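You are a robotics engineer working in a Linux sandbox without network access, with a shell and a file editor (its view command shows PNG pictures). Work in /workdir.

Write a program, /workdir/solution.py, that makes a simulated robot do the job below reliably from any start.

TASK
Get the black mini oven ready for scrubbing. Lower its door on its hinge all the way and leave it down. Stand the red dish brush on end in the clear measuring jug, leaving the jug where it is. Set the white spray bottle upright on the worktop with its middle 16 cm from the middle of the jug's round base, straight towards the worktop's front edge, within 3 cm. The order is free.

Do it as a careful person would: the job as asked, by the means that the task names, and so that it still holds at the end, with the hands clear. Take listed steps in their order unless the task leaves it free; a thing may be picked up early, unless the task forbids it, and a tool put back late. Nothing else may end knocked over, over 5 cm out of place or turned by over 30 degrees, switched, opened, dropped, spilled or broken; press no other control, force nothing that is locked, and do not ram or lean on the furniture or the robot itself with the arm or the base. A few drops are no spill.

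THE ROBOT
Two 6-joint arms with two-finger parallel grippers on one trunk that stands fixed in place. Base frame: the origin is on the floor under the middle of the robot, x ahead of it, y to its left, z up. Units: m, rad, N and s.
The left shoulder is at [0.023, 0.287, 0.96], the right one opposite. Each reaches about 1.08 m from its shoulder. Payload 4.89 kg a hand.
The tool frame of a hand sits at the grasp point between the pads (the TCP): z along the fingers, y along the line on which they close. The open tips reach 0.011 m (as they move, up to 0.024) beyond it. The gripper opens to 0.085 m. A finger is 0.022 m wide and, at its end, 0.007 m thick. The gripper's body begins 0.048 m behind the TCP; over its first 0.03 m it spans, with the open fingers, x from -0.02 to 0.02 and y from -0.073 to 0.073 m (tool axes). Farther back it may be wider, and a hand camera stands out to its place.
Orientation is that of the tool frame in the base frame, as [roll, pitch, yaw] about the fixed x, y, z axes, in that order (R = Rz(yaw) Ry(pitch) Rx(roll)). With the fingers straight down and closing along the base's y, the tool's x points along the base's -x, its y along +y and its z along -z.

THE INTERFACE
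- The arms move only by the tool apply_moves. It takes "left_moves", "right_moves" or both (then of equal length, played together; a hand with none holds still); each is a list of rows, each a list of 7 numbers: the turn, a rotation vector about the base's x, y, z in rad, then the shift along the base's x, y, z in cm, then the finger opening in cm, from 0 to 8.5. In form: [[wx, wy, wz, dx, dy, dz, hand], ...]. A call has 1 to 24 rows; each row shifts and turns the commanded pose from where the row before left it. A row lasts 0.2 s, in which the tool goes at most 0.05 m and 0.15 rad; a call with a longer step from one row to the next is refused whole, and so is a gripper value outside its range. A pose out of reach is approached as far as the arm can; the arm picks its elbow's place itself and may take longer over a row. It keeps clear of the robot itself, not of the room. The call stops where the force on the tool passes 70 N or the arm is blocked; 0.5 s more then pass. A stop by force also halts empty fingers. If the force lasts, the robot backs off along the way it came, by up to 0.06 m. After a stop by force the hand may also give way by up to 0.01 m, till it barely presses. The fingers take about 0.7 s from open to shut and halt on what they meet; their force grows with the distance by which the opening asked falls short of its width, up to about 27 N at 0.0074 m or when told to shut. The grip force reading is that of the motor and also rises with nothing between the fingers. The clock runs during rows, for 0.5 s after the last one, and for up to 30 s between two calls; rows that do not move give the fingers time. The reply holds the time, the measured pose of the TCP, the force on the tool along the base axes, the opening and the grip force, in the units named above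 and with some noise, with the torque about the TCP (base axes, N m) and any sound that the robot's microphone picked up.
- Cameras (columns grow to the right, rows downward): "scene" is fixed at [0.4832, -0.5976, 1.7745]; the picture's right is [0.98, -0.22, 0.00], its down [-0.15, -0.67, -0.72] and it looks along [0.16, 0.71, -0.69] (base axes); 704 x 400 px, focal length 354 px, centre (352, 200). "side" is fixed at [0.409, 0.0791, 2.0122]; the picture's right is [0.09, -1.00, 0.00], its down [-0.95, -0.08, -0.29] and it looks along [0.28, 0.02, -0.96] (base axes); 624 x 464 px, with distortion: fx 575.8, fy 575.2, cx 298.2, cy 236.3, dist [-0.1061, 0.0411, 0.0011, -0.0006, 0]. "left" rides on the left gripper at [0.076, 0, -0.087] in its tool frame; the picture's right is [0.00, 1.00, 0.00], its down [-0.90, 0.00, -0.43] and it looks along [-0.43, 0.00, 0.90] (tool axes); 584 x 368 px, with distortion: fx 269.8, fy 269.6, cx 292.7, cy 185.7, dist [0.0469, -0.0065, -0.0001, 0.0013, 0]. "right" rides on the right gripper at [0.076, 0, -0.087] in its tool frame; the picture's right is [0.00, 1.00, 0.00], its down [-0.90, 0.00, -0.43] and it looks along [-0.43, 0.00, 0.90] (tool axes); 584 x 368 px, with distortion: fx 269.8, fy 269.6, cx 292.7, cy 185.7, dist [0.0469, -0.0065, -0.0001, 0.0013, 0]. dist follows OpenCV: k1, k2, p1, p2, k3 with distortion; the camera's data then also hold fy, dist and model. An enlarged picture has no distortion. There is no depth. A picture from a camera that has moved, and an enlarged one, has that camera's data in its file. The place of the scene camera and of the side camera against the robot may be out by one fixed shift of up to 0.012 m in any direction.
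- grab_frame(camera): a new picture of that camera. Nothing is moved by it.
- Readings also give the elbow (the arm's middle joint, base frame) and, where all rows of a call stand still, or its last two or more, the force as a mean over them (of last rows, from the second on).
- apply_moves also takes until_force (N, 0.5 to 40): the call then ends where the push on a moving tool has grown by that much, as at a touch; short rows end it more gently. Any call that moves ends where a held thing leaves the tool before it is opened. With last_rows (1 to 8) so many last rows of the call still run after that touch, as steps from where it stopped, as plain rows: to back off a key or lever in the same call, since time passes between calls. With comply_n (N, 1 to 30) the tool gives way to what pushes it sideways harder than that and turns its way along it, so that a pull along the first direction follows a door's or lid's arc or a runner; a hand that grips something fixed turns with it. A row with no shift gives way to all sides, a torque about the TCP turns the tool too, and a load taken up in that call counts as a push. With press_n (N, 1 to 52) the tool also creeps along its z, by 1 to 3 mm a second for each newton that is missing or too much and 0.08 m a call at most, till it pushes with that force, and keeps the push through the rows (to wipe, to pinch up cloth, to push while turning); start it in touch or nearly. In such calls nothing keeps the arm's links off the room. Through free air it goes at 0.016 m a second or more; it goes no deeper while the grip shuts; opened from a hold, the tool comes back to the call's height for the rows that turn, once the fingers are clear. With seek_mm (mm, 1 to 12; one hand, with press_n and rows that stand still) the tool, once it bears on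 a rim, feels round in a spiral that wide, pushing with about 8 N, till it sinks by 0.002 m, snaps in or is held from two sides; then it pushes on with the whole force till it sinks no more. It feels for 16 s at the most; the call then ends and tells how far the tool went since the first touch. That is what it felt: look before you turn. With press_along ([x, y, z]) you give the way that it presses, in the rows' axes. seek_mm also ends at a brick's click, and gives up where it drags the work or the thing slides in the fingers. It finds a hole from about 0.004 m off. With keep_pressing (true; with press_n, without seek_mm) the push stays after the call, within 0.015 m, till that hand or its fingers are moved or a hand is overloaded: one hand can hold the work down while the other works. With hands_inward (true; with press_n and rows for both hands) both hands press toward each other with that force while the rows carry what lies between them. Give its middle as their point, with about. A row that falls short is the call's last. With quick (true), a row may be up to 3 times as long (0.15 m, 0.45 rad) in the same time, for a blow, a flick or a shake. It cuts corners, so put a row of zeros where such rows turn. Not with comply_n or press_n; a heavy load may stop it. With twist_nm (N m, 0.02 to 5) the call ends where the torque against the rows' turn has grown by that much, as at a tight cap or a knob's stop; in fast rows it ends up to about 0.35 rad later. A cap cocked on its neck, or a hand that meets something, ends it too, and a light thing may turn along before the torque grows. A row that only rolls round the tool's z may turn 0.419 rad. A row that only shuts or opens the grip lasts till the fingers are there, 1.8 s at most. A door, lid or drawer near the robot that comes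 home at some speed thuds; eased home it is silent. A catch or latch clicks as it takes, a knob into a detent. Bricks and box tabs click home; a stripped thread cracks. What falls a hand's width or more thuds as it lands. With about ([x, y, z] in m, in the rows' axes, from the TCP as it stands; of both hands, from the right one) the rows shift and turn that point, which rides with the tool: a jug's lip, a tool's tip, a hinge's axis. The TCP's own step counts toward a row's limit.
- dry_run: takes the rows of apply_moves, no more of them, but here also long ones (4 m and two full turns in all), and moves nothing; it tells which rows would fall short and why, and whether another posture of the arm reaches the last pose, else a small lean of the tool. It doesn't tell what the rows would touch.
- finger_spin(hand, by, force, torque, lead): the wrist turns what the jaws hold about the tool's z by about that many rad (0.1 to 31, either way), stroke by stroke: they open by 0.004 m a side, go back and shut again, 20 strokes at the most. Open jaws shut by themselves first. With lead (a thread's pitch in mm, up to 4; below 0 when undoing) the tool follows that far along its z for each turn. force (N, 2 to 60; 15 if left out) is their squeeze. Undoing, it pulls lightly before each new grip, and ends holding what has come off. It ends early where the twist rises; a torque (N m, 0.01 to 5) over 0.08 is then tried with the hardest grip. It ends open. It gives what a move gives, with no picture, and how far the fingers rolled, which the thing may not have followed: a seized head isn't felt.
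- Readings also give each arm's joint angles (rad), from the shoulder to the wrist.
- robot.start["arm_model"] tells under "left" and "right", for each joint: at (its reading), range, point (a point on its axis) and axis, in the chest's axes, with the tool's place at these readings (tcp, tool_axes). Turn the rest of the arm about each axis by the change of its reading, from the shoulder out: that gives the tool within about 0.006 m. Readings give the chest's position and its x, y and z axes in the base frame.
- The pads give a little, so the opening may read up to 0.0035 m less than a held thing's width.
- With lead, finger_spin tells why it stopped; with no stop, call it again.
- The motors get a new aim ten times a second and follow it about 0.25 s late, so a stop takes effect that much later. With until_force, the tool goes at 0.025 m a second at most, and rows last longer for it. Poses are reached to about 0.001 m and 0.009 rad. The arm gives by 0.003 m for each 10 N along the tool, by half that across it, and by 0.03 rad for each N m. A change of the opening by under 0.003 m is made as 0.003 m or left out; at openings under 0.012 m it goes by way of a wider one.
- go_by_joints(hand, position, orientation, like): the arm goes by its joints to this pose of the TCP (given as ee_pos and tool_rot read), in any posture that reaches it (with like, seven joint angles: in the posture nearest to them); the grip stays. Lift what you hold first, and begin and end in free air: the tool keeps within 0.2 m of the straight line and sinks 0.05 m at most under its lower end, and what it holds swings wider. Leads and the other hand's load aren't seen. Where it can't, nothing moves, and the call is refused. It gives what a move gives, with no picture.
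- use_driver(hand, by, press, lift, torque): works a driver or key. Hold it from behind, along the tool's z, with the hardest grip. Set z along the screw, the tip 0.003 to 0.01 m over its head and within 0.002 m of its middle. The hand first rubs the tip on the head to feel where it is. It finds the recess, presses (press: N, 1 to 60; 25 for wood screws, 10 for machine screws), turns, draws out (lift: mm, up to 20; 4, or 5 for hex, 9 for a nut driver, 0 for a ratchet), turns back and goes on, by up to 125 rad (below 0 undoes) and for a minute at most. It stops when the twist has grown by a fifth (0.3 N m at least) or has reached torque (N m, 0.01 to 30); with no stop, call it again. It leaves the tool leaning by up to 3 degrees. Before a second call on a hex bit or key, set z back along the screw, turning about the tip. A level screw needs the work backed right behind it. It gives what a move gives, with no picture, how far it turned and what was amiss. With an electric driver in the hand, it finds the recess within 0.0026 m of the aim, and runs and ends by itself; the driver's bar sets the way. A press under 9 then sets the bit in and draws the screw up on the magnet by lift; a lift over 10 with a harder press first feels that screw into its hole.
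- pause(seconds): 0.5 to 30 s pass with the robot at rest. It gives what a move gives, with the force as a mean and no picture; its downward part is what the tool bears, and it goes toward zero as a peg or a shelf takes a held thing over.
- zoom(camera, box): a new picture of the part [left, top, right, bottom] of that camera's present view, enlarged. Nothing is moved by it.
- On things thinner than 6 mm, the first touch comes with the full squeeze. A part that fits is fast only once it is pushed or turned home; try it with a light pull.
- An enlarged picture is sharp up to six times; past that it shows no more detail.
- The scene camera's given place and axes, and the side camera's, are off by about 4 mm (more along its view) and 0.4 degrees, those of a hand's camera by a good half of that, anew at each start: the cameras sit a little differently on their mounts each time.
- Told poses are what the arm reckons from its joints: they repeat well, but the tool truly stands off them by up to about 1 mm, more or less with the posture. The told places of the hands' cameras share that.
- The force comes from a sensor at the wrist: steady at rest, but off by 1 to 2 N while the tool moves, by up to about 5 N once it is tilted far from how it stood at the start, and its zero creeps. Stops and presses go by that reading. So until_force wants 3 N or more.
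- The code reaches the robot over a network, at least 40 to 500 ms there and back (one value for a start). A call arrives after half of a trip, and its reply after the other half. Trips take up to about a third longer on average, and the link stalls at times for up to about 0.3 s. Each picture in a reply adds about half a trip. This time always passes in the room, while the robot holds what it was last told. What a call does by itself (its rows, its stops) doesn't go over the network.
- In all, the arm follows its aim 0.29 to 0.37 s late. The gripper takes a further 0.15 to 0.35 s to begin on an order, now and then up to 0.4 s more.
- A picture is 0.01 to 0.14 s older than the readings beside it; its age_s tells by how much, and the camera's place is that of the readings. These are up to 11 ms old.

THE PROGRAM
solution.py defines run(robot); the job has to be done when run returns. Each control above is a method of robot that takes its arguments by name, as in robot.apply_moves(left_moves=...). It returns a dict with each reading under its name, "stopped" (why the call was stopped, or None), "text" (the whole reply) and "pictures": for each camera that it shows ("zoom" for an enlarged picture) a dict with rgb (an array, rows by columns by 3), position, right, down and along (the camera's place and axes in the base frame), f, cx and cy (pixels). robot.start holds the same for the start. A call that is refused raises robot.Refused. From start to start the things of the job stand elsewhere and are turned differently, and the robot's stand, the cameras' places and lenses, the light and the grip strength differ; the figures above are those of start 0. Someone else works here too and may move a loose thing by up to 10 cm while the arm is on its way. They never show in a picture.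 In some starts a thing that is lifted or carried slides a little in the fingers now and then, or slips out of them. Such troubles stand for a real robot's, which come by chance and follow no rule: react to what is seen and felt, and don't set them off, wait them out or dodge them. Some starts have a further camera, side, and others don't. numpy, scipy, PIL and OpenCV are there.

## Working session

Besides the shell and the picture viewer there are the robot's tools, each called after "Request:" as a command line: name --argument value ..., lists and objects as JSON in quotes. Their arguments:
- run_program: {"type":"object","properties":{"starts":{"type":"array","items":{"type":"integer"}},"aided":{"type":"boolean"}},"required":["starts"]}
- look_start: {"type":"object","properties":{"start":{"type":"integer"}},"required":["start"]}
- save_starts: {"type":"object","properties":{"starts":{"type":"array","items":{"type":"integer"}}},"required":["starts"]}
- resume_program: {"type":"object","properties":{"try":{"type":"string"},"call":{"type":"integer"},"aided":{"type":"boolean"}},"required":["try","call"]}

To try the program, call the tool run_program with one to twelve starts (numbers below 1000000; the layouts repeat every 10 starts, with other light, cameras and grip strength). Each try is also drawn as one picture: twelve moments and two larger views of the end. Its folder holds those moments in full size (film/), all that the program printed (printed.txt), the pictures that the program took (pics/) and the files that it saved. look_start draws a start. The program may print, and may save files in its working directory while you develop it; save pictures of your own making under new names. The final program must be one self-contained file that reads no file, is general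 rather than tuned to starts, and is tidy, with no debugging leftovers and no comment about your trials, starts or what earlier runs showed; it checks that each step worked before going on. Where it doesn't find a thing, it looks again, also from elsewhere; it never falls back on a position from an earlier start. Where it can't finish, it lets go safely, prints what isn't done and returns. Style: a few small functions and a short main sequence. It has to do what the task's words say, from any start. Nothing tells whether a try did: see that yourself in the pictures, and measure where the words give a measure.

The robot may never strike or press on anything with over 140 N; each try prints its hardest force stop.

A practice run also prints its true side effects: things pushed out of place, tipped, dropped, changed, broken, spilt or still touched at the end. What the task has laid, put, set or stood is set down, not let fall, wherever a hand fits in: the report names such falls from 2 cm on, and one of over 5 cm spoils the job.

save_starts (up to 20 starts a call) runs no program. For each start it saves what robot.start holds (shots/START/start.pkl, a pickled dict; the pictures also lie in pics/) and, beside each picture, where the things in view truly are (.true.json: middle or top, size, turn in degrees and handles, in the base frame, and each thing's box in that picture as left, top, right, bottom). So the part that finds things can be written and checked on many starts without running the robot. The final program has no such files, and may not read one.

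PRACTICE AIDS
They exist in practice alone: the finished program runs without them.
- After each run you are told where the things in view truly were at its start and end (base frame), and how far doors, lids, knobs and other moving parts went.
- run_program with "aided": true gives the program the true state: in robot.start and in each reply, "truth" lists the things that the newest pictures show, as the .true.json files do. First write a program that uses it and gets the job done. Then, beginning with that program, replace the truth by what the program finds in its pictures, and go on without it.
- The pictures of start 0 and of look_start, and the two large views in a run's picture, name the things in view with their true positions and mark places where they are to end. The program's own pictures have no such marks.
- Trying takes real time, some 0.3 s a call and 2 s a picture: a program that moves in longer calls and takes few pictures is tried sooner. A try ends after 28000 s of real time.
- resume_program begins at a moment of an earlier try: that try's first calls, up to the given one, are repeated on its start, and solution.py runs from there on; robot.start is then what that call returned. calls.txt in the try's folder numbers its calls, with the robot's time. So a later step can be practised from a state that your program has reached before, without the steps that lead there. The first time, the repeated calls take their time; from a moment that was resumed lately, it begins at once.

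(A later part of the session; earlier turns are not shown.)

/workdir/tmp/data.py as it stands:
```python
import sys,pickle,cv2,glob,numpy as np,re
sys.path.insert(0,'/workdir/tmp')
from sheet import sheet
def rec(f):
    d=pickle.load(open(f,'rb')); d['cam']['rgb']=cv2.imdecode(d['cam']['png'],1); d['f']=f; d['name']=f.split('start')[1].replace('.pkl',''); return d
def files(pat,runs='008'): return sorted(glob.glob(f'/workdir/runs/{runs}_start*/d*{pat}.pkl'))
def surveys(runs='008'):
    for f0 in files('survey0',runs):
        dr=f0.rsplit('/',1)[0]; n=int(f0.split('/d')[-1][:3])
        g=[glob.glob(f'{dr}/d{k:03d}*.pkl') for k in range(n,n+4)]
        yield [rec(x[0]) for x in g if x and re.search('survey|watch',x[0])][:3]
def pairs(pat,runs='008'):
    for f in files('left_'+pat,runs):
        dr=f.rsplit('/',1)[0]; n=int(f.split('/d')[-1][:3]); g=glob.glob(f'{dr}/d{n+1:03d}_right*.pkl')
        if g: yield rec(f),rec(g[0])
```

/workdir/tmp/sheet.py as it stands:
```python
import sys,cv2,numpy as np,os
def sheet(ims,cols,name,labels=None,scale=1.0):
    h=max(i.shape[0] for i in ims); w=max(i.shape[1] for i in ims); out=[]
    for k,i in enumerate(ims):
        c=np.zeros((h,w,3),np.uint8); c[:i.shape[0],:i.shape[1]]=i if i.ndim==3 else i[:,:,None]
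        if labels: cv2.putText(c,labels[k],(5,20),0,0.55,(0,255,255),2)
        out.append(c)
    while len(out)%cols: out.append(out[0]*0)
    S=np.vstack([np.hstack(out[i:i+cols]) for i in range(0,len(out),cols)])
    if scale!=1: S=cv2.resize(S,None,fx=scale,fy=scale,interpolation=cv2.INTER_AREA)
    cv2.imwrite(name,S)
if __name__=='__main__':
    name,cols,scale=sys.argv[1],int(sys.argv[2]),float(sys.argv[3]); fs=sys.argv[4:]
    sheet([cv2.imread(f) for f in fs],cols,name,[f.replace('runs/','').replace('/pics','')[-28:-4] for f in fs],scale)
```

View /workdir/runs/017_start59/film.png

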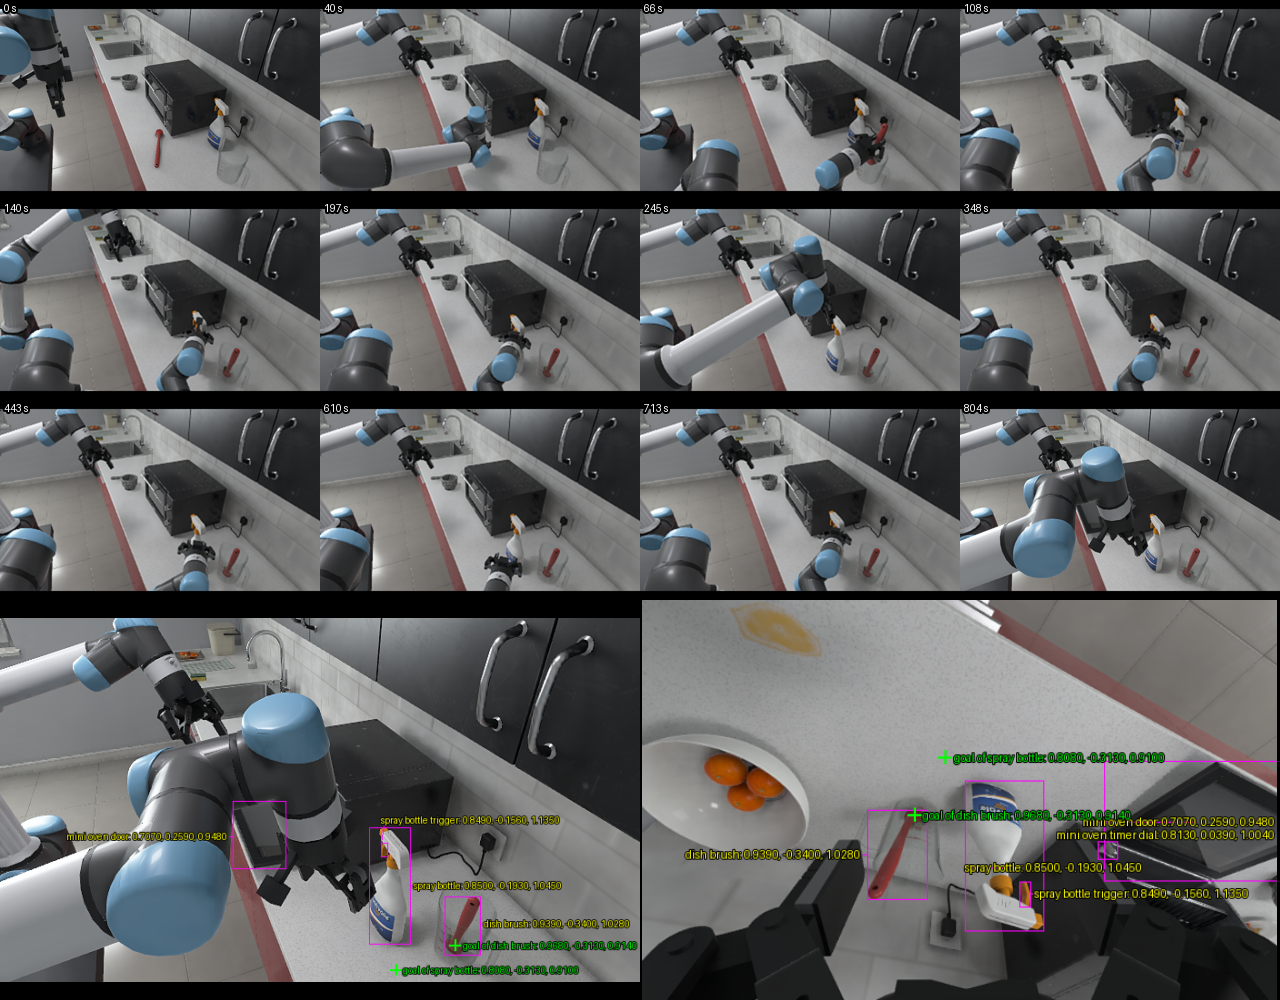

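```bash
cd /workdir && grep -v "^move\|  still\|^post" runs/017_start57/log.txt | cut -c1-260 | sed -n 1,110p | sed -e 's/\[0.77.*//' 
```

```text
  truth 2 [('dish brus', [0.722, -0.176, 0.93], -117.0, 0), ('jug', [0.934, -0.178, 0.914], -90.0, None), ('spray bot', [0.97, 0.018, 1.045], -90.0, 0)] -0.0 
  search oven 
  search oven 
  truth 4 [('dish brus', [0.722, -0.176, 0.93], -117.0, 0), ('jug', [0.934, -0.178, 0.914], -90.0, None), ('spray bot', [0.97, 0.018, 1.045], -90.0, 0)] -0.0 
  truth 6 [('dish brus', [0.722, -0.176, 0.93], -117.0, 0), ('jug', [0.934, -0.178, 0.914], -90.0, None), ('spray bot', [0.97, 0.018, 1.045], -90.0, 0)] -0.0 
  search bottle [0.966 0.017 0.91 ] yaw 91.212 up 1.0 share 0.8158 found 0.0222 [ 1.     0.45   0.464 -0.016 -0.015 -0.015]
  search brush [ 0.718 -0.174  0.93 ] yaw -116.6832 up 1.0 share 0.8429 found 0.0216 [0.631 1.    0.756 0.739 0.679 0.642]
  search jug [ 0.932 -0.177  0.91 ] -81.0 0.8627 0.4912
DUE ['stand_brush', 'place_bottle', 'lower_door']
brush grip right -0.047 10.0 0.0 0.0 0.0449 0.0146 0.0129
  truth 8 [('dish brus', [0.722, -0.176, 0.93], -117.0, 0), ('jug', [0.934, -0.178, 0.914], -90.0, None), ('spray bot', [0.97, 0.018, 1.045], -90.0, 0)] -0.0 
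  truth 10 [('dish brus', [0.722, -0.176, 0.93], -117.0, 0), ('jug', [0.934, -0.178, 0.914], -90.0, None), ('spray bot', [0.97, 0.018, 1.045], -90.0, 0)] -0.0 
  truth 12 [('dish brus', [0.722, -0.176, 0.93], -117.0, 0), ('jug', [0.934, -0.178, 0.914], -90.0, None), ('spray bot', [0.97, 0.018, 1.045], -90.0, 0)] -0.0 
  truth 14 [('dish brus', [0.722, -0.176, 0.93], -117.0, 0), ('jug', [0.934, -0.178, 0.914], -90.0, None), ('spray bot', [0.97, 0.018, 1.045], -90.0, 0)] -0.0 
  near brush 0.8803 0.0246 [ 0.719 -0.177  0.93 ] -116.628 change 0.0033
  truth 16 [('dish brus', [0.722, -0.176, 0.93], -117.0, 0), ('jug', [0.934, -0.178, 0.914], -90.0, None), ('spray bot', [0.97, 0.018, 1.045], -90.0, 0)] -0.0 
  near brush 0.8816 0.0287 [ 0.718 -0.178  0.93 ] -116.6711 change 0.0012
  truth 18 [('dish brus', [0.721, -0.176, 0.969], -116.0, 0), ('jug', [0.934, -0.178, 0.914], -90.0, None), ('spray bot', [0.97, 0.018, 1.045], -90.0, 0)] -0.0 
  held brush False share 0.8922 0.914 at [ 0.716 -0.178  0.968] 1.4691
  jug still 0.5224
  search jug [ 0.932 -0.173  0.91 ] -87.0 0.7209 0.5556
insertion 9 0.0148
route right gap 0.0286 cost 1.2966 [ 0.74  -0.134  0.976  0.742 -0.135  0.978  0.821 -0.199  1.261  0.927 -0.202  1.256]
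  truth 22 [('dish brus', [0.721, -0.177, 0.969], -118.0, 2), ('jug', [0.934, -0.178, 0.914], -90.0, None), ('spray bot', [0.97, 0.018, 1.045], -90.0, 0)] -0.0 
  held brush False share 0.9017 0.9149 at [ 0.716 -0.18   0.968] 3.3637
  truth 24 [('dish brus', [0.737, -0.182, 1.024], -132.0, 26), ('jug', [0.934, -0.178, 0.914], -90.0, None), ('spray bot', [0.97, 0.018, 1.045], -90.0, 0)] -0.0 
  search bottle [1.16  0.115 0.928] yaw 171.731 up 0.5995 share 0.2821 found 0.0015 [0.439 0.433 0.462 1.    0.979 0.588]
  held brush False share 0.9196 0.9312 at [ 0.732 -0.183  1.021] 27.1823
TROUBLE the brush slipped out
  truth 25 [('dish brus', [0.806, -0.167, 0.93], -149.0, 0), ('jug', [0.934, -0.178, 0.914], -90.0, None), ('spray bot', [0.97, 0.018, 1.045], -90.0, 0)] -0.0 
  truth 27 [('dish brus', [0.806, -0.167, 0.93], -149.0, 0), ('jug', [0.934, -0.178, 0.914], -90.0, None), ('spray bot', [0.97, 0.018, 1.045], -90.0, 0)] -0.0 
  search bottle [0.966 0.017 0.91 ] yaw 92.0128 up 1.0 share 0.8067 found 0.0218 [ 1.     0.404  0.553 -0.023 -0.016 -0.016]
  search brush [ 0.803 -0.165  0.93 ] yaw -148.5569 up 1.0 share 0.7646 found 0.0177 [0.389 1.    0.687 0.75  0.604 0.75 ]
  search jug [ 0.932 -0.178  0.91 ] -84.0 0.8354 0.8232
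DUE ['stand_brush', 'place_bottle', 'lower_door']
brush grip right 0.025 -8.0 0.0 0.0 0.0439 0.0 0.0
  truth 29 [('dish brus', [0.806, -0.167, 0.93], -149.0, 0), ('jug', [0.934, -0.178, 0.914], -90.0, None), ('spray bot', [0.97, 0.018, 1.045], -90.0, 0)] -0.0 
  truth 31 [('dish brus', [0.806, -0.167, 0.93], -149.0, 0), ('jug', [0.934, -0.178, 0.914], -90.0, None), ('spray bot', [0.97, 0.018, 1.045], -90.0, 0)] -0.0 
  truth 33 [('dish brus', [0.806, -0.167, 0.93], -149.0, 0), ('jug', [0.934, -0.178, 0.914], -90.0, None), ('spray bot', [0.97, 0.018, 1.045], -90.0, 0)] -0.0 
  truth 35 [('dish brus', [0.806, -0.167, 0.93], -149.0, 0), ('jug', [0.934, -0.178, 0.914], -90.0, None), ('spray bot', [0.97, 0.018, 1.045], -90.0, 0)] -0.0 
  near brush 0.882 0.0349 [ 0.805 -0.164  0.93 ] -148.9743 change 0.0019
  truth 37 [('dish brus', [0.806, -0.167, 0.93], -149.0, 0), ('jug', [0.934, -0.178, 0.914], -90.0, None), ('spray bot', [0.97, 0.018, 1.045], -90.0, 0)] -0.0 
  near brush 0.8974 0.0482 [ 0.805 -0.164  0.93 ] -149.0083 change 0.0003
  truth 39 [('dish brus', [0.805, -0.165, 0.969], -149.0, 0), ('jug', [0.934, -0.178, 0.914], -90.0, None), ('spray bot', [0.97, 0.018, 1.045], -90.0, 0)] -0.0 
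  held brush False share 0.8945 0.9039 at [ 0.804 -0.163  0.968] 1.5493
  jug still 0.7926
set down [0.73 0.02 0.93] 179.8888 0.039
route right gap 0.012 cost 0.3975 [ 0.784 -0.177  0.979  0.741 -0.131  0.983  0.712 -0.05   0.975  0.706  0.02   0.979]
  truth 42 [('dish brus', [0.763, -0.118, 0.974], -148.0, 3), ('jug', [0.934, -0.178, 0.914], -90.0, None), ('spray bot', [0.97, 0.018, 1.045], -90.0, 0)] -0.0 
  held brush False share 0.8838 0.8946 at [ 0.761 -0.117  0.972] 2.6543
  truth 44 [('dish brus', [0.735, -0.043, 0.967], -161.0, 1), ('jug', [0.934, -0.178, 0.914], -90.0, None), ('spray bot', [0.97, 0.018, 1.045], -90.0, 0)] -0.0 
  held brush False share 0.8466 0.8558 at [ 0.734 -0.041  0.967] 1.2957
  truth 46 [('dish brus', [0.73, 0.019, 0.969], -180.0, 0), ('jug', [0.934, -0.178, 0.914], -90.0, None), ('spray bot', [0.97, 0.018, 1.045], -90.0, 0)] -0.0 
  held brush False share 0.822 0.8369 at [0.73  0.021 0.971] 3.5235
  jug still 0.2125
  search jug [ 0.933 -0.175  0.91 ] -90.0 0.5747 0.612
set down [0.73 0.02 0.93] 179.8888 0.039
floor [ 0. -0. -0.]
  truth 49 [('dish brus', [0.73, 0.019, 0.93], -180.0, 0), ('jug', [0.934, -0.178, 0.914], -90.0, None), ('spray bot', [0.97, 0.018, 1.045], -90.0, 0)] -0.0 
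  truth 51 [('dish brus', [0.73, 0.019, 0.93], -180.0, 0), ('jug', [0.934, -0.178, 0.914], -90.0, None), ('spray bot', [0.97, 0.018, 1.045], -90.0, 0)] -0.0 
  search bottle [0.966 0.017 0.91 ] yaw 92.0228 up 1.0 share 0.8122 found 0.022 [ 1.     0.468  0.621 -0.03  -0.015 -0.015]
  search brush [0.728 0.022 0.93 ] yaw 179.6434 up 1.0 share 0.7655 found 0.0197 [0.987 1.    0.742 0.612 0.619 0.709]
  search jug [ 0.931 -0.177  0.91 ] -81.0 0.8775 0.7795
DUE ['stand_brush', 'place_bottle', 'lower_door']
brush grip right 0.025 -8.0 0.0 0.0 0.0409 0.0 0.0
  truth 53 [('dish brus', [0.73, 0.019, 0.93], -180.0, 0), ('jug', [0.934, -0.178, 0.914], -90.0, None), ('spray bot', [0.97, 0.018, 1.045], -90.0, 0)] -0.0 
  truth 55 [('dish brus', [0.73, 0.019, 0.93], -180.0, 0), ('jug', [0.934, -0.178, 0.914], -90.0, None), ('spray bot', [0.97, 0.018, 1.045], -90.0, 0)] -0.0 
  truth 57 [('dish brus', [0.73, 0.019, 0.93], -180.0, 0), ('jug', [0.934, -0.178, 0.914], -90.0, None), ('spray bot', [0.97, 0.018, 1.045], -90.0, 0)] -0.0 
  truth 59 [('dish brus', [0.73, 0.019, 0.93], -180.0, 0), ('jug', [0.934, -0.178, 0.914], -90.0, None), ('spray bot', [0.97, 0.018, 1.045], -90.0, 0)] -0.0 
  truth 61 [('dish brus', [0.73, 0.019, 0.93], -180.0, 0), ('jug', [0.934, -0.178, 0.914], -90.0, None), ('spray bot', [0.97, 0.018, 1.045], -90.0, 0)] -0.0 
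  near brush 0.8851 0.0365 [0.731 0.022 0.93 ] -179.6247 change 0.0029
  truth 63 [('dish brus', [0.73, 0.019, 0.93], -180.0, 0), ('jug', [0.934, -0.178, 0.914], -90.0, None), ('spray bot', [0.97, 0.018, 1.045], -90.0, 0)] -0.0 
  near brush 0.8901 0.0487 [0.73  0.022 0.93 ] -179.5456 change 0.0002
  truth 65 [('dish brus', [0.741, 0.021, 0.93], -179.0, 4), ('jug', [0.934, -0.178, 0.914], -90.0, None), ('spray bot', [0.97, 0.018, 1.045], -90.0, 0)] -0.0 
  held brush True share -0.011 0.6266 at [0.741 0.021 0.934] 1.8246
  jug still 0.2062
NO VIEW the left arm did not get there: stopped in row 1 (right hand): the held thing left the tool; the commanded pose is now the measured one
  search jug [ 0.688 -0.012  0.91 ] -48.0 0.6421 0.413
set down [ 0.73 -0.18  0.93] 179.8888 0.0327
route right gap -0.0041 cost 5.439 [ 0.706  0.021  0.979  0.657  0.113  1.157  0.638 -0.163  1.148  0.695 -0.18   1.016]
TROUBLE there is no clear way for the right arm
  truth 68 [('dish brus', [0.741, 0.02, 0.93], -179.0, 4), ('jug', [0.934, -0.178, 0.914], -90.0, None), ('spray bot', [0.97, 0.018, 1.045], -90.0, 0)] -0.0 
  held brush True share 0.6419 0.7526 at [0.741 0.019 0.919] 5.9501
  jug still 0.5167
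  search jug [ 0.687 -0.012  0.91 ] -48.0 0.4954 0.4694
set down [ 0.73  -0.18   0.931] 179.8888 0.0317
route right gap -0.0061 cost 5.0307 [ 0.706  0.021  0.979  0.642  0.117  1.15   0.712 -0.136  1.175  0.691 -0.178  1.029]
TROUBLE there is no clear way for the right arm
route right gap 0.012 cost 0.4464 [ 0.695  0.021  1.042  0.695  0.021  1.142  0.573 -0.032  1.303  0.573 -0.032  1.303]
  truth 71 [('dish brus', [0.741, 0.011, 0.93], -179.0, 4), ('jug', [0.934, -0.178, 0.914], -90.0, None), ('spray bot', [0.97, 0.018, 1.045], -90.0, 0)] -0.0 
  truth 73 [('dish brus', [0.741, 0.011, 0.93], -179.0, 4), ('jug', [0.934, -0.178, 0.914], -90.0, None), ('spray bot', [0.97, 0.018, 1.045], -90.0, 0)] -0.0 
  search bottle [0.967 0.017 0.91 ] yaw 91.7486 up 1.0 share 0.8142 found 0.022 [ 1.     0.429  0.612 -0.02  -0.015 -0.007]
  search brush [0.738 0.013 0.93 ] yaw -178.3225 up 1.0 share 0.7574 found 0.0192 [0.998 1.    0.726 0.742 0.606 0.728]
  search jug [ 0.933 -0.177  0.91 ] -81.0 0.8748 0.4913
DUE ['stand_brush', 'place_bottle', 'lower_door']
brush grip right 0.025 -8.0 0.0 0.0 0.041 0.0 0.0
  truth 75 [('dish brus', [0.741, 0.011, 0.93], -179.0, 4), ('jug', [0.934, -0.178, 0.914], -90.0, None), ('spray bot', [0.97, 0.018, 1.045], -90.0, 0)] -0.0 
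  truth 77 [('dish brus', [0.741, 0.011, 0.93], -179.0, 4), ('jug', [0.934, -0.178, 0.914], -90.0, None), ('spray bot', [0.97, 0.018, 1.045], -90.0, 0)] -0.0 
  truth 79 [('dish brus', [0.741, 0.011, 0.93], -179.0, 4), ('jug', [0.934, -0.178, 0.914], -90.0, None), ('spray bot', [0.97, 0.018, 1.045], -90.0, 0)] -0.0 
  truth 81 [('dish brus', [0.741, 0.011, 0.93], -179.0, 4), ('jug', [0.934, -0.178, 0.914], -90.0, None), ('spray bot', [0.97, 0.018, 1.045], -90.0, 0)] -0.0 
  near brush 0.8745 0.036 [0.741 0.013 0.93 ] -178.1993 change 0.0034
  truth 83 [('dish brus', [0.741, 0.011, 0.93], -179.0, 4), ('jug', [0.934, -0.178, 0.914], -90.0, None), ('spray bot', [0.97, 0.018, 1.045], -90.0, 0)] -0.0 
  near brush 0.8794 0.0486 [0.742 0.013 0.93 ] -178.329 change 0.0007
TROUBLE the brush slipped out
  truth 84 [('dish brus', [0.745, -0.007, 0.93], -175.0, 4), ('jug', [0.934, -0.178, 0.914], -90.0, None), ('spray bot', [0.97, 0.018, 1.045], -90.0, 0)] -0.0 
  truth 86 [('dish brus', [0.745, -0.007, 0.93], -175.0, 4), ('jug', [0.934, -0.178, 0.914], -90.0, None), ('spray bot', [0.97, 0.018, 1.045], -90.0, 0)] -0.0 
  search bottle [0.966 0.017 0.91 ] yaw 89.6909 up 1.0 share 0.8227 found 0.022 [ 1.     0.441  0.602 -0.025 -0.015  0.004]
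  search brush [ 0.743 -0.005  0.93 ] yaw -174.5228 up 1.0 share 0.7538 found 0.019 [0.237 1.    0.625 0.737 0.604 0.737]
  search jug [ 0.931 -0.177  0.91 ] -81.0 0.8678 0.786
DUE ['stand_brush', 'place_bottle', 'lower_door']
```

View /workdir/runs/017_start57/film.png

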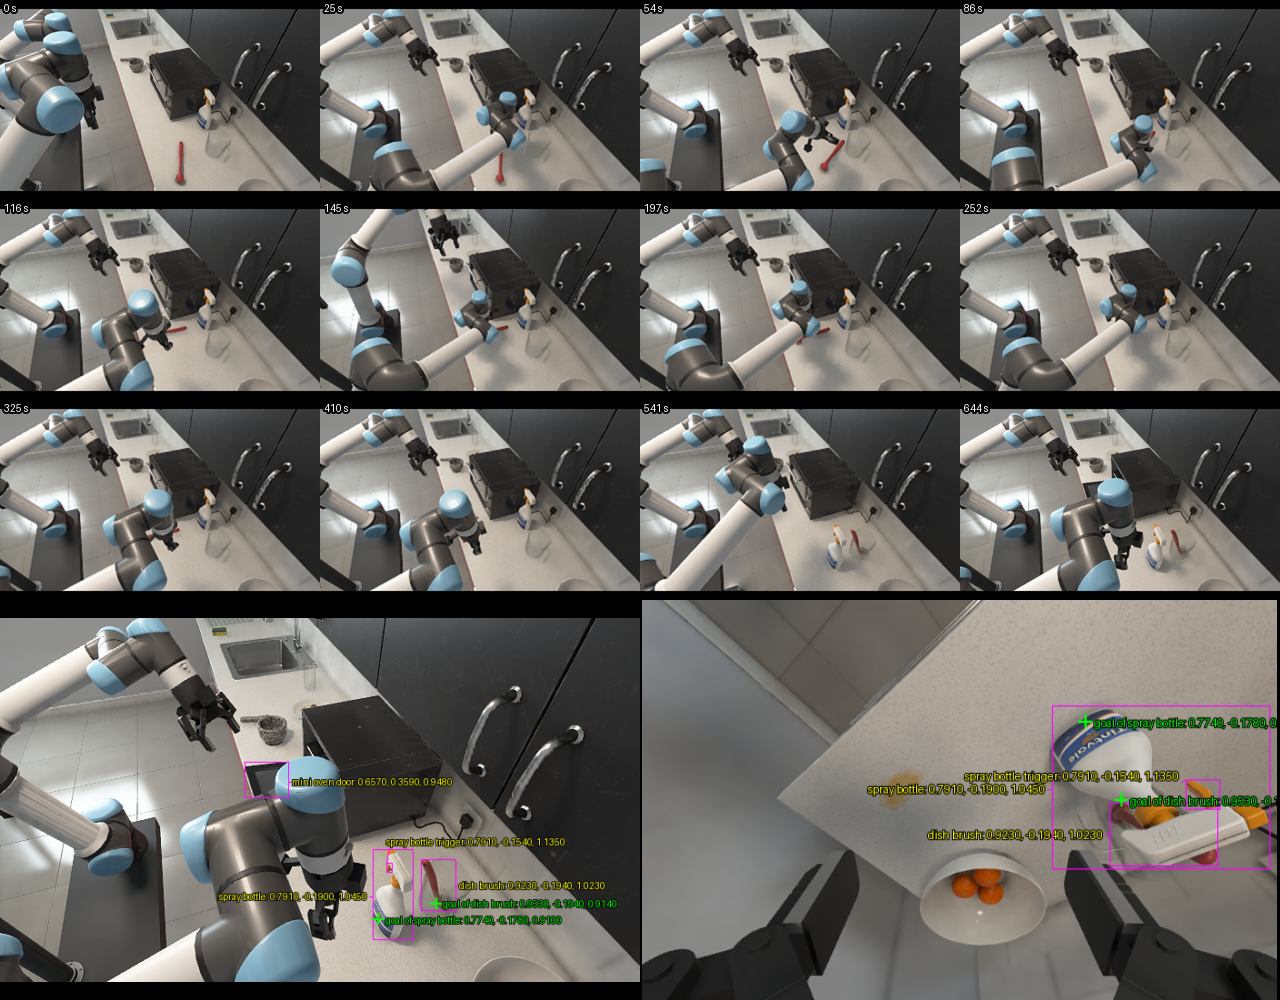

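```bash
cd /workdir && grep -v "^move\|  still\|^post" runs/017_start57/log.txt | cut -c1-200 | sed -n 111,260p | sed -e "s/, ('spray bot.*//" | awk '/truth/{k=$0; sub(/truth [0-9]+/,"",k); if(k==last) next; last=k} {print}' | cut -c1-170
```

```text
brush grip right 0.025 10.0 0.0 0.0 0.0387 0.0 0.0
route right gap 0.033 cost 0.5165 [ 0.567 -0.276  1.309  0.622 -0.186  1.215  0.678 -0.096  1.121  0.734 -0.006  1.027]
  truth 88 [('dish brus', [0.745, -0.007, 0.93], -175.0, 4), ('jug', [0.934, -0.178, 0.914], -90.0, None)
  near brush 0.882 0.0349 [ 0.745 -0.004  0.93 ] -174.2095 change 0.0022
  near brush 0.8979 0.0432 [ 0.745 -0.005  0.93 ] -174.1476 change 0.0007
  truth 104 [('dish brus', [0.745, -0.006, 0.969], -175.0, 0), ('jug', [0.934, -0.178, 0.914], -90.0, None)
  held brush False share 0.8885 0.8864 at [ 0.744 -0.003  0.967] 1.0942
  jug still -0.1575
  search jug [ 0.767 -0.01   0.91 ] -30.0 0.4827 0.3159
set down [0.68 0.02 0.93] 179.8888 0.0495
  truth 108 [('dish brus', [0.68, 0.018, 0.97], 180.0, 1), ('jug', [0.934, -0.178, 0.914], -90.0, None)
  held brush False share 0.817 0.8243 at [0.678 0.021 0.969] 4.1862
  jug still 0.3269
  search jug [ 0.927 -0.169  0.91 ] -6.0 0.5072 0.5001
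set down [0.68 0.02 0.93] 179.8888 0.0495
floor [ 0.     0.001 -0.   ]
  truth 111 [('dish brus', [0.68, 0.019, 0.93], 180.0, 0), ('jug', [0.934, -0.178, 0.914], -90.0, None)
  search bottle [0.966 0.017 0.91 ] yaw 92.6768 up 1.0 share 0.7984 found 0.0218 [ 1.     0.424  0.464 -0.022 -0.016 -0.016]
  search brush [0.678 0.021 0.93 ] yaw 179.2206 up 1.0 share 0.7893 found 0.0218 [0.993 1.    0.721 0.707 0.612 0.617]
  search jug [ 0.93  -0.177  0.91 ] -81.0 0.8623 0.7887
DUE ['stand_brush', 'place_bottle', 'lower_door']
brush grip right -0.047 10.0 -12.0 0.0 0.0332 0.015 0.0174
  near brush 0.8545 0.0264 [0.678 0.021 0.93 ] 179.4903 change 0.0006
  near brush 0.8705 0.0302 [0.678 0.022 0.93 ] 179.5261 change 0.0003
  truth 127 [('dish brus', [0.68, 0.02, 0.969], -180.0, 0), ('jug', [0.934, -0.178, 0.914], -90.0, None)
  held brush False share 0.8994 0.9151 at [0.677 0.023 0.968] 3.7581
  jug still 0.0186
  search jug [0.757 0.005 0.91 ] 33.0 0.6545 0.3006
insertion 15 0.0159
route right gap -0.0023 cost 4.8998 [ 0.729  0.017  0.981  0.716  0.036  0.983  0.683  0.052  1.291  0.748 -0.026  1.256]
TROUBLE there is no clear way for the right arm
  held brush False share 0.8799 0.9051 at [0.676 0.023 0.968] 3.5877
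  jug still 0.5191
  search jug [0.759 0.004 0.91 ] 36.0 0.654 0.5334
set down [0.63  0.12  0.933] 59.8888 0.0365
route right gap -0.0063 cost 5.1739 [0.729 0.017 0.981 0.696 0.064 1.111 0.67  0.081 1.109 0.604 0.078 0.985]
TROUBLE there is no clear way for the right arm
route right gap 0.012 cost 0.8883 [ 0.74   0.002  1.009  0.673 -0.093  1.192  0.647 -0.043  1.219  0.573 -0.032  1.303]
  truth 134 [('dish brus', [0.68, 0.02, 0.93], -179.0, 0), ('jug', [0.934, -0.178, 0.914], -90.0, None)
  search bottle [0.966 0.017 0.91 ] yaw 92.2112 up 1.0 share 0.8033 found 0.0219 [ 1.     0.435  0.485 -0.037 -0.016 -0.003]
  search brush [0.677 0.022 0.93 ] yaw -179.5224 up 1.0 share 0.7743 found 0.0213 [0.999 1.    0.626 0.742 0.722 0.625]
  search jug [ 0.932 -0.178  0.91 ] -81.0 0.8549 0.4927
DUE ['stand_brush', 'place_bottle', 'lower_door']
brush grip right -0.047 10.0 -12.0 0.0 0.032 0.015 0.0174
  near brush 0.8335 0.0269 [0.679 0.022 0.93 ] -179.9187 change 0.0024
  near brush 0.8631 0.0305 [0.676 0.023 0.93 ] -179.7316 change 0.0024
  truth 150 [('dish brus', [0.68, 0.022, 0.969], -179.0, 0), ('jug', [0.934, -0.178, 0.914], -90.0, None)
  held brush False share 0.8806 0.901 at [0.675 0.025 0.968] 4.0982
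  jug still -0.1001
  search jug [ 0.772 -0.     0.91 ] 147.0 0.6572 0.2842
insertion 15 0.016
route right gap -0.0054 cost 5.9288 [ 0.726  0.02   0.98   0.733  0.024  0.973  0.64  -0.109  1.246  0.764 -0.03   1.256]
TROUBLE there is no clear way for the right arm
  truth 154 [('dish brus', [0.68, 0.022, 0.969], -178.0, 0), ('jug', [0.934, -0.178, 0.914], -90.0, None)
  held brush False share 0.8811 0.8977 at [0.674 0.025 0.968] 4.5728
  jug still 0.5518
  search jug [0.769 0.004 0.91 ] 150.0 0.694 0.6393
set down [ 0.63  -0.08   0.933] 119.8888 0.0431
route right gap 0.0068 cost 2.6779 [ 0.726  0.02   0.98   0.722  0.041  1.012  0.645 -0.029  0.973  0.654 -0.124  0.983]
  truth 158 [('dish brus', [0.686, 0.052, 0.976], 155.0, 14), ('jug', [0.934, -0.178, 0.914], -90.0, None)
  held brush False share 0.8496 0.8737 at [0.683 0.055 0.977] 17.1121
  truth 160 [('dish brus', [0.703, 0.077, 0.987], 126.0, 28), ('jug', [0.934, -0.178, 0.914], -90.0, None)
  held brush False share 0.8377 0.8649 at [0.701 0.081 0.99 ] 32.2688
  truth 162 [('dish brus', [0.668, 0.048, 0.975], 118.0, 21), ('jug', [0.934, -0.178, 0.914], -90.0, None)
  held brush False share 0.8316 0.8496 at [0.666 0.052 0.978] 22.3976
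  truth 164 [('dish brus', [0.634, 0.016, 0.964], 110.0, 16), ('jug', [0.934, -0.178, 0.914], -90.0, None)
  held brush False share 0.8012 0.8494 at [0.63  0.023 0.97 ] 10.6066
  truth 166 [('dish brus', [0.631, -0.084, 0.972], 121.0, 12), ('jug', [0.934, -0.178, 0.914], -90.0, None)
  held brush False share 0.8616 0.8789 at [ 0.63  -0.079  0.974] 8.8753
  jug still 0.0229
  search jug [ 0.929 -0.172  0.91 ] -6.0 0.9255 0.4571
set down [0.63  0.12  0.933] 59.8888 0.0595
  truth 170 [('dish brus', [0.63, -0.011, 0.972], 101.0, 12), ('jug', [0.934, -0.178, 0.914], -90.0, None)
  held brush False share 0.8056 0.8489 at [ 0.631 -0.011  0.97 ] 10.3839
  truth 172 [('dish brus', [0.628, 0.057, 0.973], 81.0, 12), ('jug', [0.934, -0.178, 0.914], -90.0, None)
  held brush False share 0.8266 0.8728 at [0.631 0.061 0.971] 11.1589
  truth 174 [('dish brus', [0.628, 0.118, 0.973], 61.0, 12), ('jug', [0.934, -0.178, 0.914], -90.0, None)
  held brush False share 0.7815 0.8276 at [0.633 0.122 0.969] 9.4984
  jug still 0.9201
set down [0.63  0.12  0.933] 59.8888 0.0595
floor [ 0.001 -0.    -0.002]
  truth 176 [('dish brus', [0.623, 0.12, 0.93], 62.0, 4), ('jug', [0.934, -0.178, 0.914], -90.0, None)
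  search bottle [0.967 0.017 0.91 ] yaw 91.0847 up 1.0 share 0.817 found 0.0222 [ 1.     0.427  0.48  -0.015 -0.015  0.003]
  search brush [0.622 0.123 0.93 ] yaw 62.6428 up 1.0 share 0.8277 found 0.0225 [1.    0.619 0.737 0.691 0.757 0.684]
  search jug [ 0.933 -0.177  0.91 ] -3.0 0.8632 0.5249
DUE ['stand_brush', 'place_bottle', 'lower_door']
brush grip right -0.047 10.0 0.0 0.0 0.071 0.0147 0.0129
  near brush 0.812 0.0289 [0.623 0.12  0.93 ] 63.5417 change 0.0037
  near brush 0.8376 0.031 [0.623 0.121 0.93 ] 63.7783 change 0.0015
  truth 194 [('dish brus', [0.623, 0.12, 0.97], 62.0, 4), ('jug', [0.934, -0.178, 0.914], -90.0, None)
  held brush False share 0.8242 0.8578 at [0.626 0.123 0.966] 5.4289
  jug still 0.9118
insertion 12 0.0145
route right gap 0.0293 cost 1.7114 [ 0.602  0.077  0.977  0.603 -0.068  0.987  0.839 -0.181  1.264  0.929 -0.203  1.256]
  truth 197 [('dish brus', [0.624, -0.025, 0.978], 64.0, 7), ('jug', [0.934, -0.178, 0.914], -90.0, None)
  held brush False share 0.8109 0.8485 at [ 0.627 -0.023  0.974] 4.9988
  truth 199 [('dish brus', [0.67, -0.053, 1.036], 81.0, 30), ('jug', [0.934, -0.178, 0.914], -90.0, None)
  held brush False share 0.8575 0.8779 at [ 0.673 -0.051  1.034] 29.6877
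  truth 201 [('dish brus', [0.722, -0.09, 1.093], 95.0, 52), ('jug', [0.934, -0.178, 0.914], -90.0, None)
  held brush False share 0.782 0.8649 at [ 0.71  -0.075  1.101] 50.4156
  truth 203 [('dish brus', [0.779, -0.13, 1.153], 104.0, 72), ('jug', [0.934, -0.178, 0.914], -90.0, None)
  held brush False share 0.89 0.9143 at [ 0.774 -0.123  1.149] 73.0379
  truth 205 [('dish brus', [0.843, -0.172, 1.216], 104.0, 88), ('jug', [0.934, -0.178, 0.914], -90.0, None)
  held brush False share 0.8695 0.8843 at [ 0.842 -0.17   1.215] 86.5154
  truth 207 [('dish brus', [0.936, -0.194, 1.208], 90.0, 91), ('jug', [0.934, -0.178, 0.914], -90.0, None)
  held brush False share 0.8469 0.8744 at [ 0.933 -0.192  1.207] 90.2542
  jug still 0.8088
insertion 12 0.0145
floor [ 0.     0.    -0.013]
route right gap 0.0261 cost 0.6046 [ 0.86  -0.205  1.085  0.785 -0.158  1.156  0.671 -0.079  1.238  0.573 -0.032  1.303]
  truth 209 [('dish brus', [0.923, -0.194, 1.023], -16.0, 108), ('jug', [0.953, -0.194, 0.914], -119.0, None)
  search bottle [0.966 0.017 0.91 ] yaw 93.1154 up 1.0 share 0.7886 found 0.0214 [ 1.     0.414  0.616 -0.021 -0.016 -0.016]
  search brush [ 0.919 -0.192  1.022] yaw -10.9553 up -0.1601 share 0.6468 found 0.0082 [-0.35  -0.349  1.     0.767  0.788  0.939]
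  search jug [ 0.95  -0.192  0.91 ] -120.0 0.8647 0.5201
DUE ['place_bottle', 'lower_door']
bottle grip 315.0 25.0 0.0 0.0325 0.0031
route right gap 0.0325 cost 0.5857 [ 0.567 -0.276  1.308  0.68  -0.2    1.254  0.794 -0.124  1.2    0.907 -0.048  1.146]
```

```bash
cd /workdir && grep -n "truth 6[3-9]\|truth 8[3-4]" runs/017_start57/log.txt | cut -c1-40; awk '/truth 63 /,/truth 68 /' runs/017_start57/log.txt | cut -c1-220;  awk '/truth 83 /,/truth 84 /' runs/017_start57/log.txt | cut -c1-220
```

```text
158:  truth 63 [('dish brus', [0.73, 0.0
163:  truth 65 [('dish brus', [0.741, 0.
176:  truth 68 [('dish brus', [0.741, 0.
221:  truth 83 [('dish brus', [0.741, 0.
231:  truth 84 [('dish brus', [0.745, -0
  truth 63 [('dish brus', [0.73, 0.019, 0.93], -180.0, 0), ('jug', [0.934, -0.178, 0.914], -90.0, None), ('spray bot', [0.97, 0.018, 1.045], -90.0, 0)] -0.0 [0.777, 0.32, 0.932]
  near brush 0.8901 0.0487 [0.73  0.022 0.93 ] -179.5456 change 0.0002
move right [0.705 0.021 0.939] gap 0.0504 F [ 0.5 -0.4  0.7] None 
move right [0.706 0.021 0.939] gap 0.0163 F [ 0.3 -0.1  0.2] None 
move right [0.706 0.021 0.979] gap 0.0151 F [ 0.3  0.5 -0.3] None 
  truth 65 [('dish brus', [0.741, 0.021, 0.93], -179.0, 4), ('jug', [0.934, -0.178, 0.914], -90.0, None), ('spray bot', [0.97, 0.018, 1.045], -90.0, 0)] -0.0 [0.777, 0.32, 0.932]
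  still bottle 0.741 0.0063
  held brush True share -0.011 0.6266 at [0.741 0.021 0.934] 1.8246
  jug still 0.2062
post left (-0.24, -0.02, 1.47) [0. 0. 0.]
move left [0.491 0.214 1.339] gap 0.0852 F [-0.9  0.   1.3] stopped in row 1 (right hand): the held thing left the tool; the commanded pose is now the measured one 
NO VIEW the left arm did not get there: stopped in row 1 (right hand): the held thing left the tool; the commanded pose is now the measured one
post left (-0.36, -0.02, 1.36) [0. 0. 0.]
move left [0.482 0.213 1.333] gap 0.0852 F [-0.9  0.5  1.4] None 
  search jug [ 0.688 -0.012  0.91 ] -48.0 0.6421 0.413
set down [ 0.73 -0.18  0.93] 179.8888 0.0327
route right gap -0.0041 cost 5.439 [ 0.706  0.021  0.979  0.657  0.113  1.157  0.638 -0.163  1.148  0.695 -0.18   1.016]
TROUBLE there is no clear way for the right arm
  truth 68 [('dish brus', [0.741, 0.02, 0.93], -179.0, 4), ('jug', [0.934, -0.178, 0.914], -90.0, None), ('spray bot', [0.97, 0.018, 1.045], -90.0, 0)] -0.0 [0.777, 0.32, 0.932]
  truth 83 [('dish brus', [0.741, 0.011, 0.93], -179.0, 4), ('jug', [0.934, -0.178, 0.914], -90.0, None), ('spray bot', [0.97, 0.018, 1.045], -90.0, 0)] -0.0 [0.777, 0.32, 0.932]
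  near brush 0.8794 0.0486 [0.742 0.013 0.93 ] -178.329 change 0.0007
move right [0.716 0.013 0.939] gap 0.0504 F [0.9 0.2 0.4] None 
move right [0.717 0.012 0.939] gap 0.0163 F [0.4 0.3 0.4] None 
move right [0.717 0.012 0.979] gap 0.0 F [ 0.9  0.4 -0.2] stopped in row 7 (right hand): the held thing left the tool; the commanded pose is now the measured one 
TROUBLE the brush slipped out
move right [0.717 0.012 0.979] gap 0.0852 F [ 0.9  0.5 -0.4] None 
move right [0.706 0.013 1.048] gap 0.0852 F [ 0.4  0.1 -0.1] None 
post right (-0.29, -0.34, 1.37) [0. 0. 0.]
move right [ 0.573 -0.032  1.302] gap 0.0852 F [1.1 0.  0.2] None 
  truth 84 [('dish brus', [0.745, -0.007, 0.93], -175.0, 4), ('jug', [0.934, -0.178, 0.914], -90.0, None), ('spray bot', [0.97, 0.018, 1.045], -90.0, 0)] -0.0 [0.777, 0.32, 0.932]
```

```bash
cd /workdir && awk '/truth 205 /,/truth 209 /' runs/017_start57/log.txt | cut -c1-240; ls runs/017_start57 | grep "d20[5-9]\|d21[0-2]"; ls runs/017_start57/film; cat tmp/V.py | head -60
```

```text
  truth 205 [('dish brus', [0.843, -0.172, 1.216], 104.0, 88), ('jug', [0.934, -0.178, 0.914], -90.0, None), ('spray bot', [0.97, 0.018, 1.045], -90.0, 0)] -0.0 [0.777, 0.32, 0.932]
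  still bottle 0.7628 0.0061
  held brush False share 0.8695 0.8843 at [ 0.842 -0.17   1.215] 86.5154
move right [ 0.929 -0.203  1.255] gap 0.0248 F [ 3.6 -0.5  1.4] None 
  truth 207 [('dish brus', [0.936, -0.194, 1.208], 90.0, 91), ('jug', [0.934, -0.178, 0.914], -90.0, None), ('spray bot', [0.97, 0.018, 1.045], -90.0, 0)] -0.0 [0.777, 0.32, 0.932]
  still bottle 0.7686 0.0061
  held brush False share 0.8469 0.8744 at [ 0.933 -0.192  1.207] 90.2542
  jug still 0.8088
insertion 12 0.0145
move right [ 0.928 -0.203  1.161] gap 0.0248 F [ 3.8 -0.7  1.8] None 
move right [ 0.929 -0.203  1.073] gap 0.024 F [ 3.5 -1.1  4.6] None 
move right [ 0.929 -0.203  1.073] gap 0.024 F [ 3.6 -1.2  3.9] stopped in row 1 (right hand): the force on the tool changed by as much as was asked; the commanded pose now l 
floor [ 0.     0.    -0.013]
move right [ 0.929 -0.203  1.073] gap 0.0848 F [ 4.  -0.3  2.4] None 
move right [ 0.86  -0.205  1.085] gap 0.0848 F [ 4.1 -0.9  2.2] None 
post right (-0.29, -0.34, 1.37) [0. 0. 0.]
route right gap 0.0261 cost 0.6046 [ 0.86  -0.205  1.085  0.785 -0.158  1.156  0.671 -0.079  1.238  0.573 -0.032  1.303]
move right [ 0.787 -0.158  1.156] gap 0.0848 F [ 2.6 -0.6  1.5] None 
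move right [ 0.67  -0.078  1.238] gap 0.0848 F [ 1.7 -0.2  0.5] None 
move right [ 0.573 -0.032  1.304] gap 0.0848 F [0.9 0.3 0. ] None 
  truth 209 [('dish brus', [0.923, -0.194, 1.023], -16.0, 108), ('jug', [0.953, -0.194, 0.914], -119.0, None), ('spray bot', [0.97, 0.018, 1.045], -90.0, 0)] -0.0 [0.777, 0.32, 0.932]
d205_right_anythingshifted.pkl
d206_left_anythingshifted.pkl
d207_right_anythingshifted.pkl
d208_left_jughasmoved.pkl
d209_right_survey.pkl
d210_left_survey.pkl
d211_right_survey.pkl
d212_left_anythingshifted.pkl
00_0s.png
01_25s.png
02_54s.png
03_86s.png
04_116s.png
05_145s.png
06_197s.png
07_252s.png
08_325s.png
09_410s.png
10_541s.png
11_644s.png
import sys; sys.path.insert(0,'/workdir/tmp')
from data import *
import os
exec(''.join(open('/workdir/src/'+f).read() for f in ('a_base.py','b_plan.py','params.py','c_vision.py','d_steps.py') if os.path.exists('/workdir/src/'+f)))
np.set_printoptions(precision=4, suppress=True, linewidth=200)
LOG=[]
def log(*a): LOG.append(' '.join(str(round(float(x),3) if isinstance(x,(float,np.floating)) else np.round(x,3) if isinstance(x,np.ndarray) else x) for x in a))
def room_of(d):
    room=Room(); room.kitchen=shift([*d['truth']['mini oven door']['pivot'][:2],0]); room.door=d['truth']['mini oven door']['now']; return room
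def true_pose(d,name):
    T=d['truth']
    if name=='brush': b=T['dish brush']; return shift(b['centre'])@turn(Z,b['yaw'])
    if name=='bottle': b=T['spray bottle']; return shift([*b['centre'][:2],b['centre'][2]-0.135])@turn(Z,b['yaw']+180)@shift([-0.0035,0,0])
    b=T['jug']; return shift([*b['top'][:2],WORKTOP])@turn(Z,b['yaw'])
BASE={'left':np.array([0.023,0.287,0.96]),'right':np.array([0.023,-0.287,0.96])}
def arm_of(d,side):
    h=d['hands'][side]; u,l,_=arm_balls(BASE[side],h['pose']); return np.vstack([u,l,moved(h['pose'],gripper_balls(h['gap']))])
def pic(d):
    h=d['hands'][d['side']]; f=gripper_balls(h['gap']); f=f[f[:,3]<0.015]*[1,1,1,1.25]
    return Picture(d['cam'],room_of(d).kitchen,np.vstack([arm_of(d,'left' if d['side']=='right' else 'right'),moved(h['pose'],f)]))
def und(d):
    c=d['cam']; K=np.array([[c['f'],0,c['cx']],[0,c.get('fy',c['f']),c['cy']],[0,0,1]]); return cv2.undistort(c['rgb'][:,:,::-1].copy(),K,np.array(c.get('dist',[0]*5),float))
def uv(p,P):
    q=(P-p.eye)@p.matrix.T; return q[...,:2]/np.maximum(q[...,2:],0.01)
def dots(im,p,P,col,s=1,r=1):
    for u,v in uv(p,P).reshape(-1,2):
        if abs(u)<3000 and abs(v)<3000: cv2.circle(im,(int((u+0.5)*s),int((v+0.5)*s)),r,col,-1)
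def draw_outline(im,p,pose,o,s=1):
    P=carry(pose,o[:,:3]); right=unit(np.cross(P-p.eye,o[:,3:6]@pose[:3,:3].T))
    dots(im,p,P+o[:,[6]]*right,(0,0,255),s); dots(im,p,P+o[:,[7]]*right,(0,200,0),s)
def draw_skin(im,p,pose,name,room,s=1):
    pa=unhidden(p,room,name,pose); P=carry(pose,pa[:,:3]); w=((p.eye-P)*(pa[:,3:6]@pose[:3,:3].T)).sum(-1); dots(im,p,P[w>0],(0,255,0),s,1 if s>1 else 0)
```

```bash
cd /workdir && for f in runs/01[3-7]*/log.txt; do awk -v f=$f '/^insertion/{k="jug"} /^set down/{k=($0 ~ /0\.91 /)?"bottle":"free"} /^floor/{print k, $0}' $f; done | sed 's/[][]//g' | awk '{print $1, $5}' | sort | uniq -c | sort -k2,2 -k3,3n; grep -h "jug still" runs/01[3-7]*/log.txt | awk '{printf "%.1f\n",$3}' | sort -n | uniq -c; cat tmp/data.py
```

```text
      3 bottle -0.001
      6 bottle -0.
      9 bottle 0.
      2 bottle 0.002
      2 bottle 0.003
      1 bottle 0.004
      1 free -0.002
      3 free -0.
      1 free 0.004
      2 free 0.007
      1 jug -0.017
      1 jug -0.013
      1 jug -0.011
      1 jug -0.008
      3 jug -0.005
      2 jug -0.004
      1 jug -0.003
      1 jug -0.002
      3 jug -0.001
      4 jug -0.
      2 jug 0.001
      1 jug 0.002
      1 jug 0.003
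      1 jug 0.004
      2 jug 0.005
      1 -0.2
      3 -0.1
      2 0.0
      3 0.1
     13 0.2
      3 0.3
      9 0.4
     14 0.5
     10 0.6
      9 0.7
     17 0.8
     69 0.9
import sys,pickle,cv2,glob,numpy as np,re
sys.path.insert(0,'/workdir/tmp')
from sheet import sheet
def rec(f):
    d=pickle.load(open(f,'rb')); d['cam']['rgb']=cv2.imdecode(d['cam']['png'],1); d['f']=f; d['name']=f.split('start')[1].replace('.pkl',''); return d
def files(pat,runs='008'): return sorted(glob.glob(f'/workdir/runs/{runs}_start*/d*{pat}.pkl'))
def surveys(runs='008'):
    for f0 in files('survey0',runs):
        dr=f0.rsplit('/',1)[0]; n=int(f0.split('/d')[-1][:3])
        g=[glob.glob(f'{dr}/d{k:03d}*.pkl') for k in range(n,n+4)]
        yield [rec(x[0]) for x in g if x and re.search('survey|watch',x[0])][:3]
def pairs(pat,runs='008'):
    for f in files('left_'+pat,runs):
        dr=f.rsplit('/',1)[0]; n=int(f.split('/d')[-1][:3]); g=glob.glob(f'{dr}/d{n+1:03d}_right*.pkl')
        if g: yield rec(f),rec(g[0])
```

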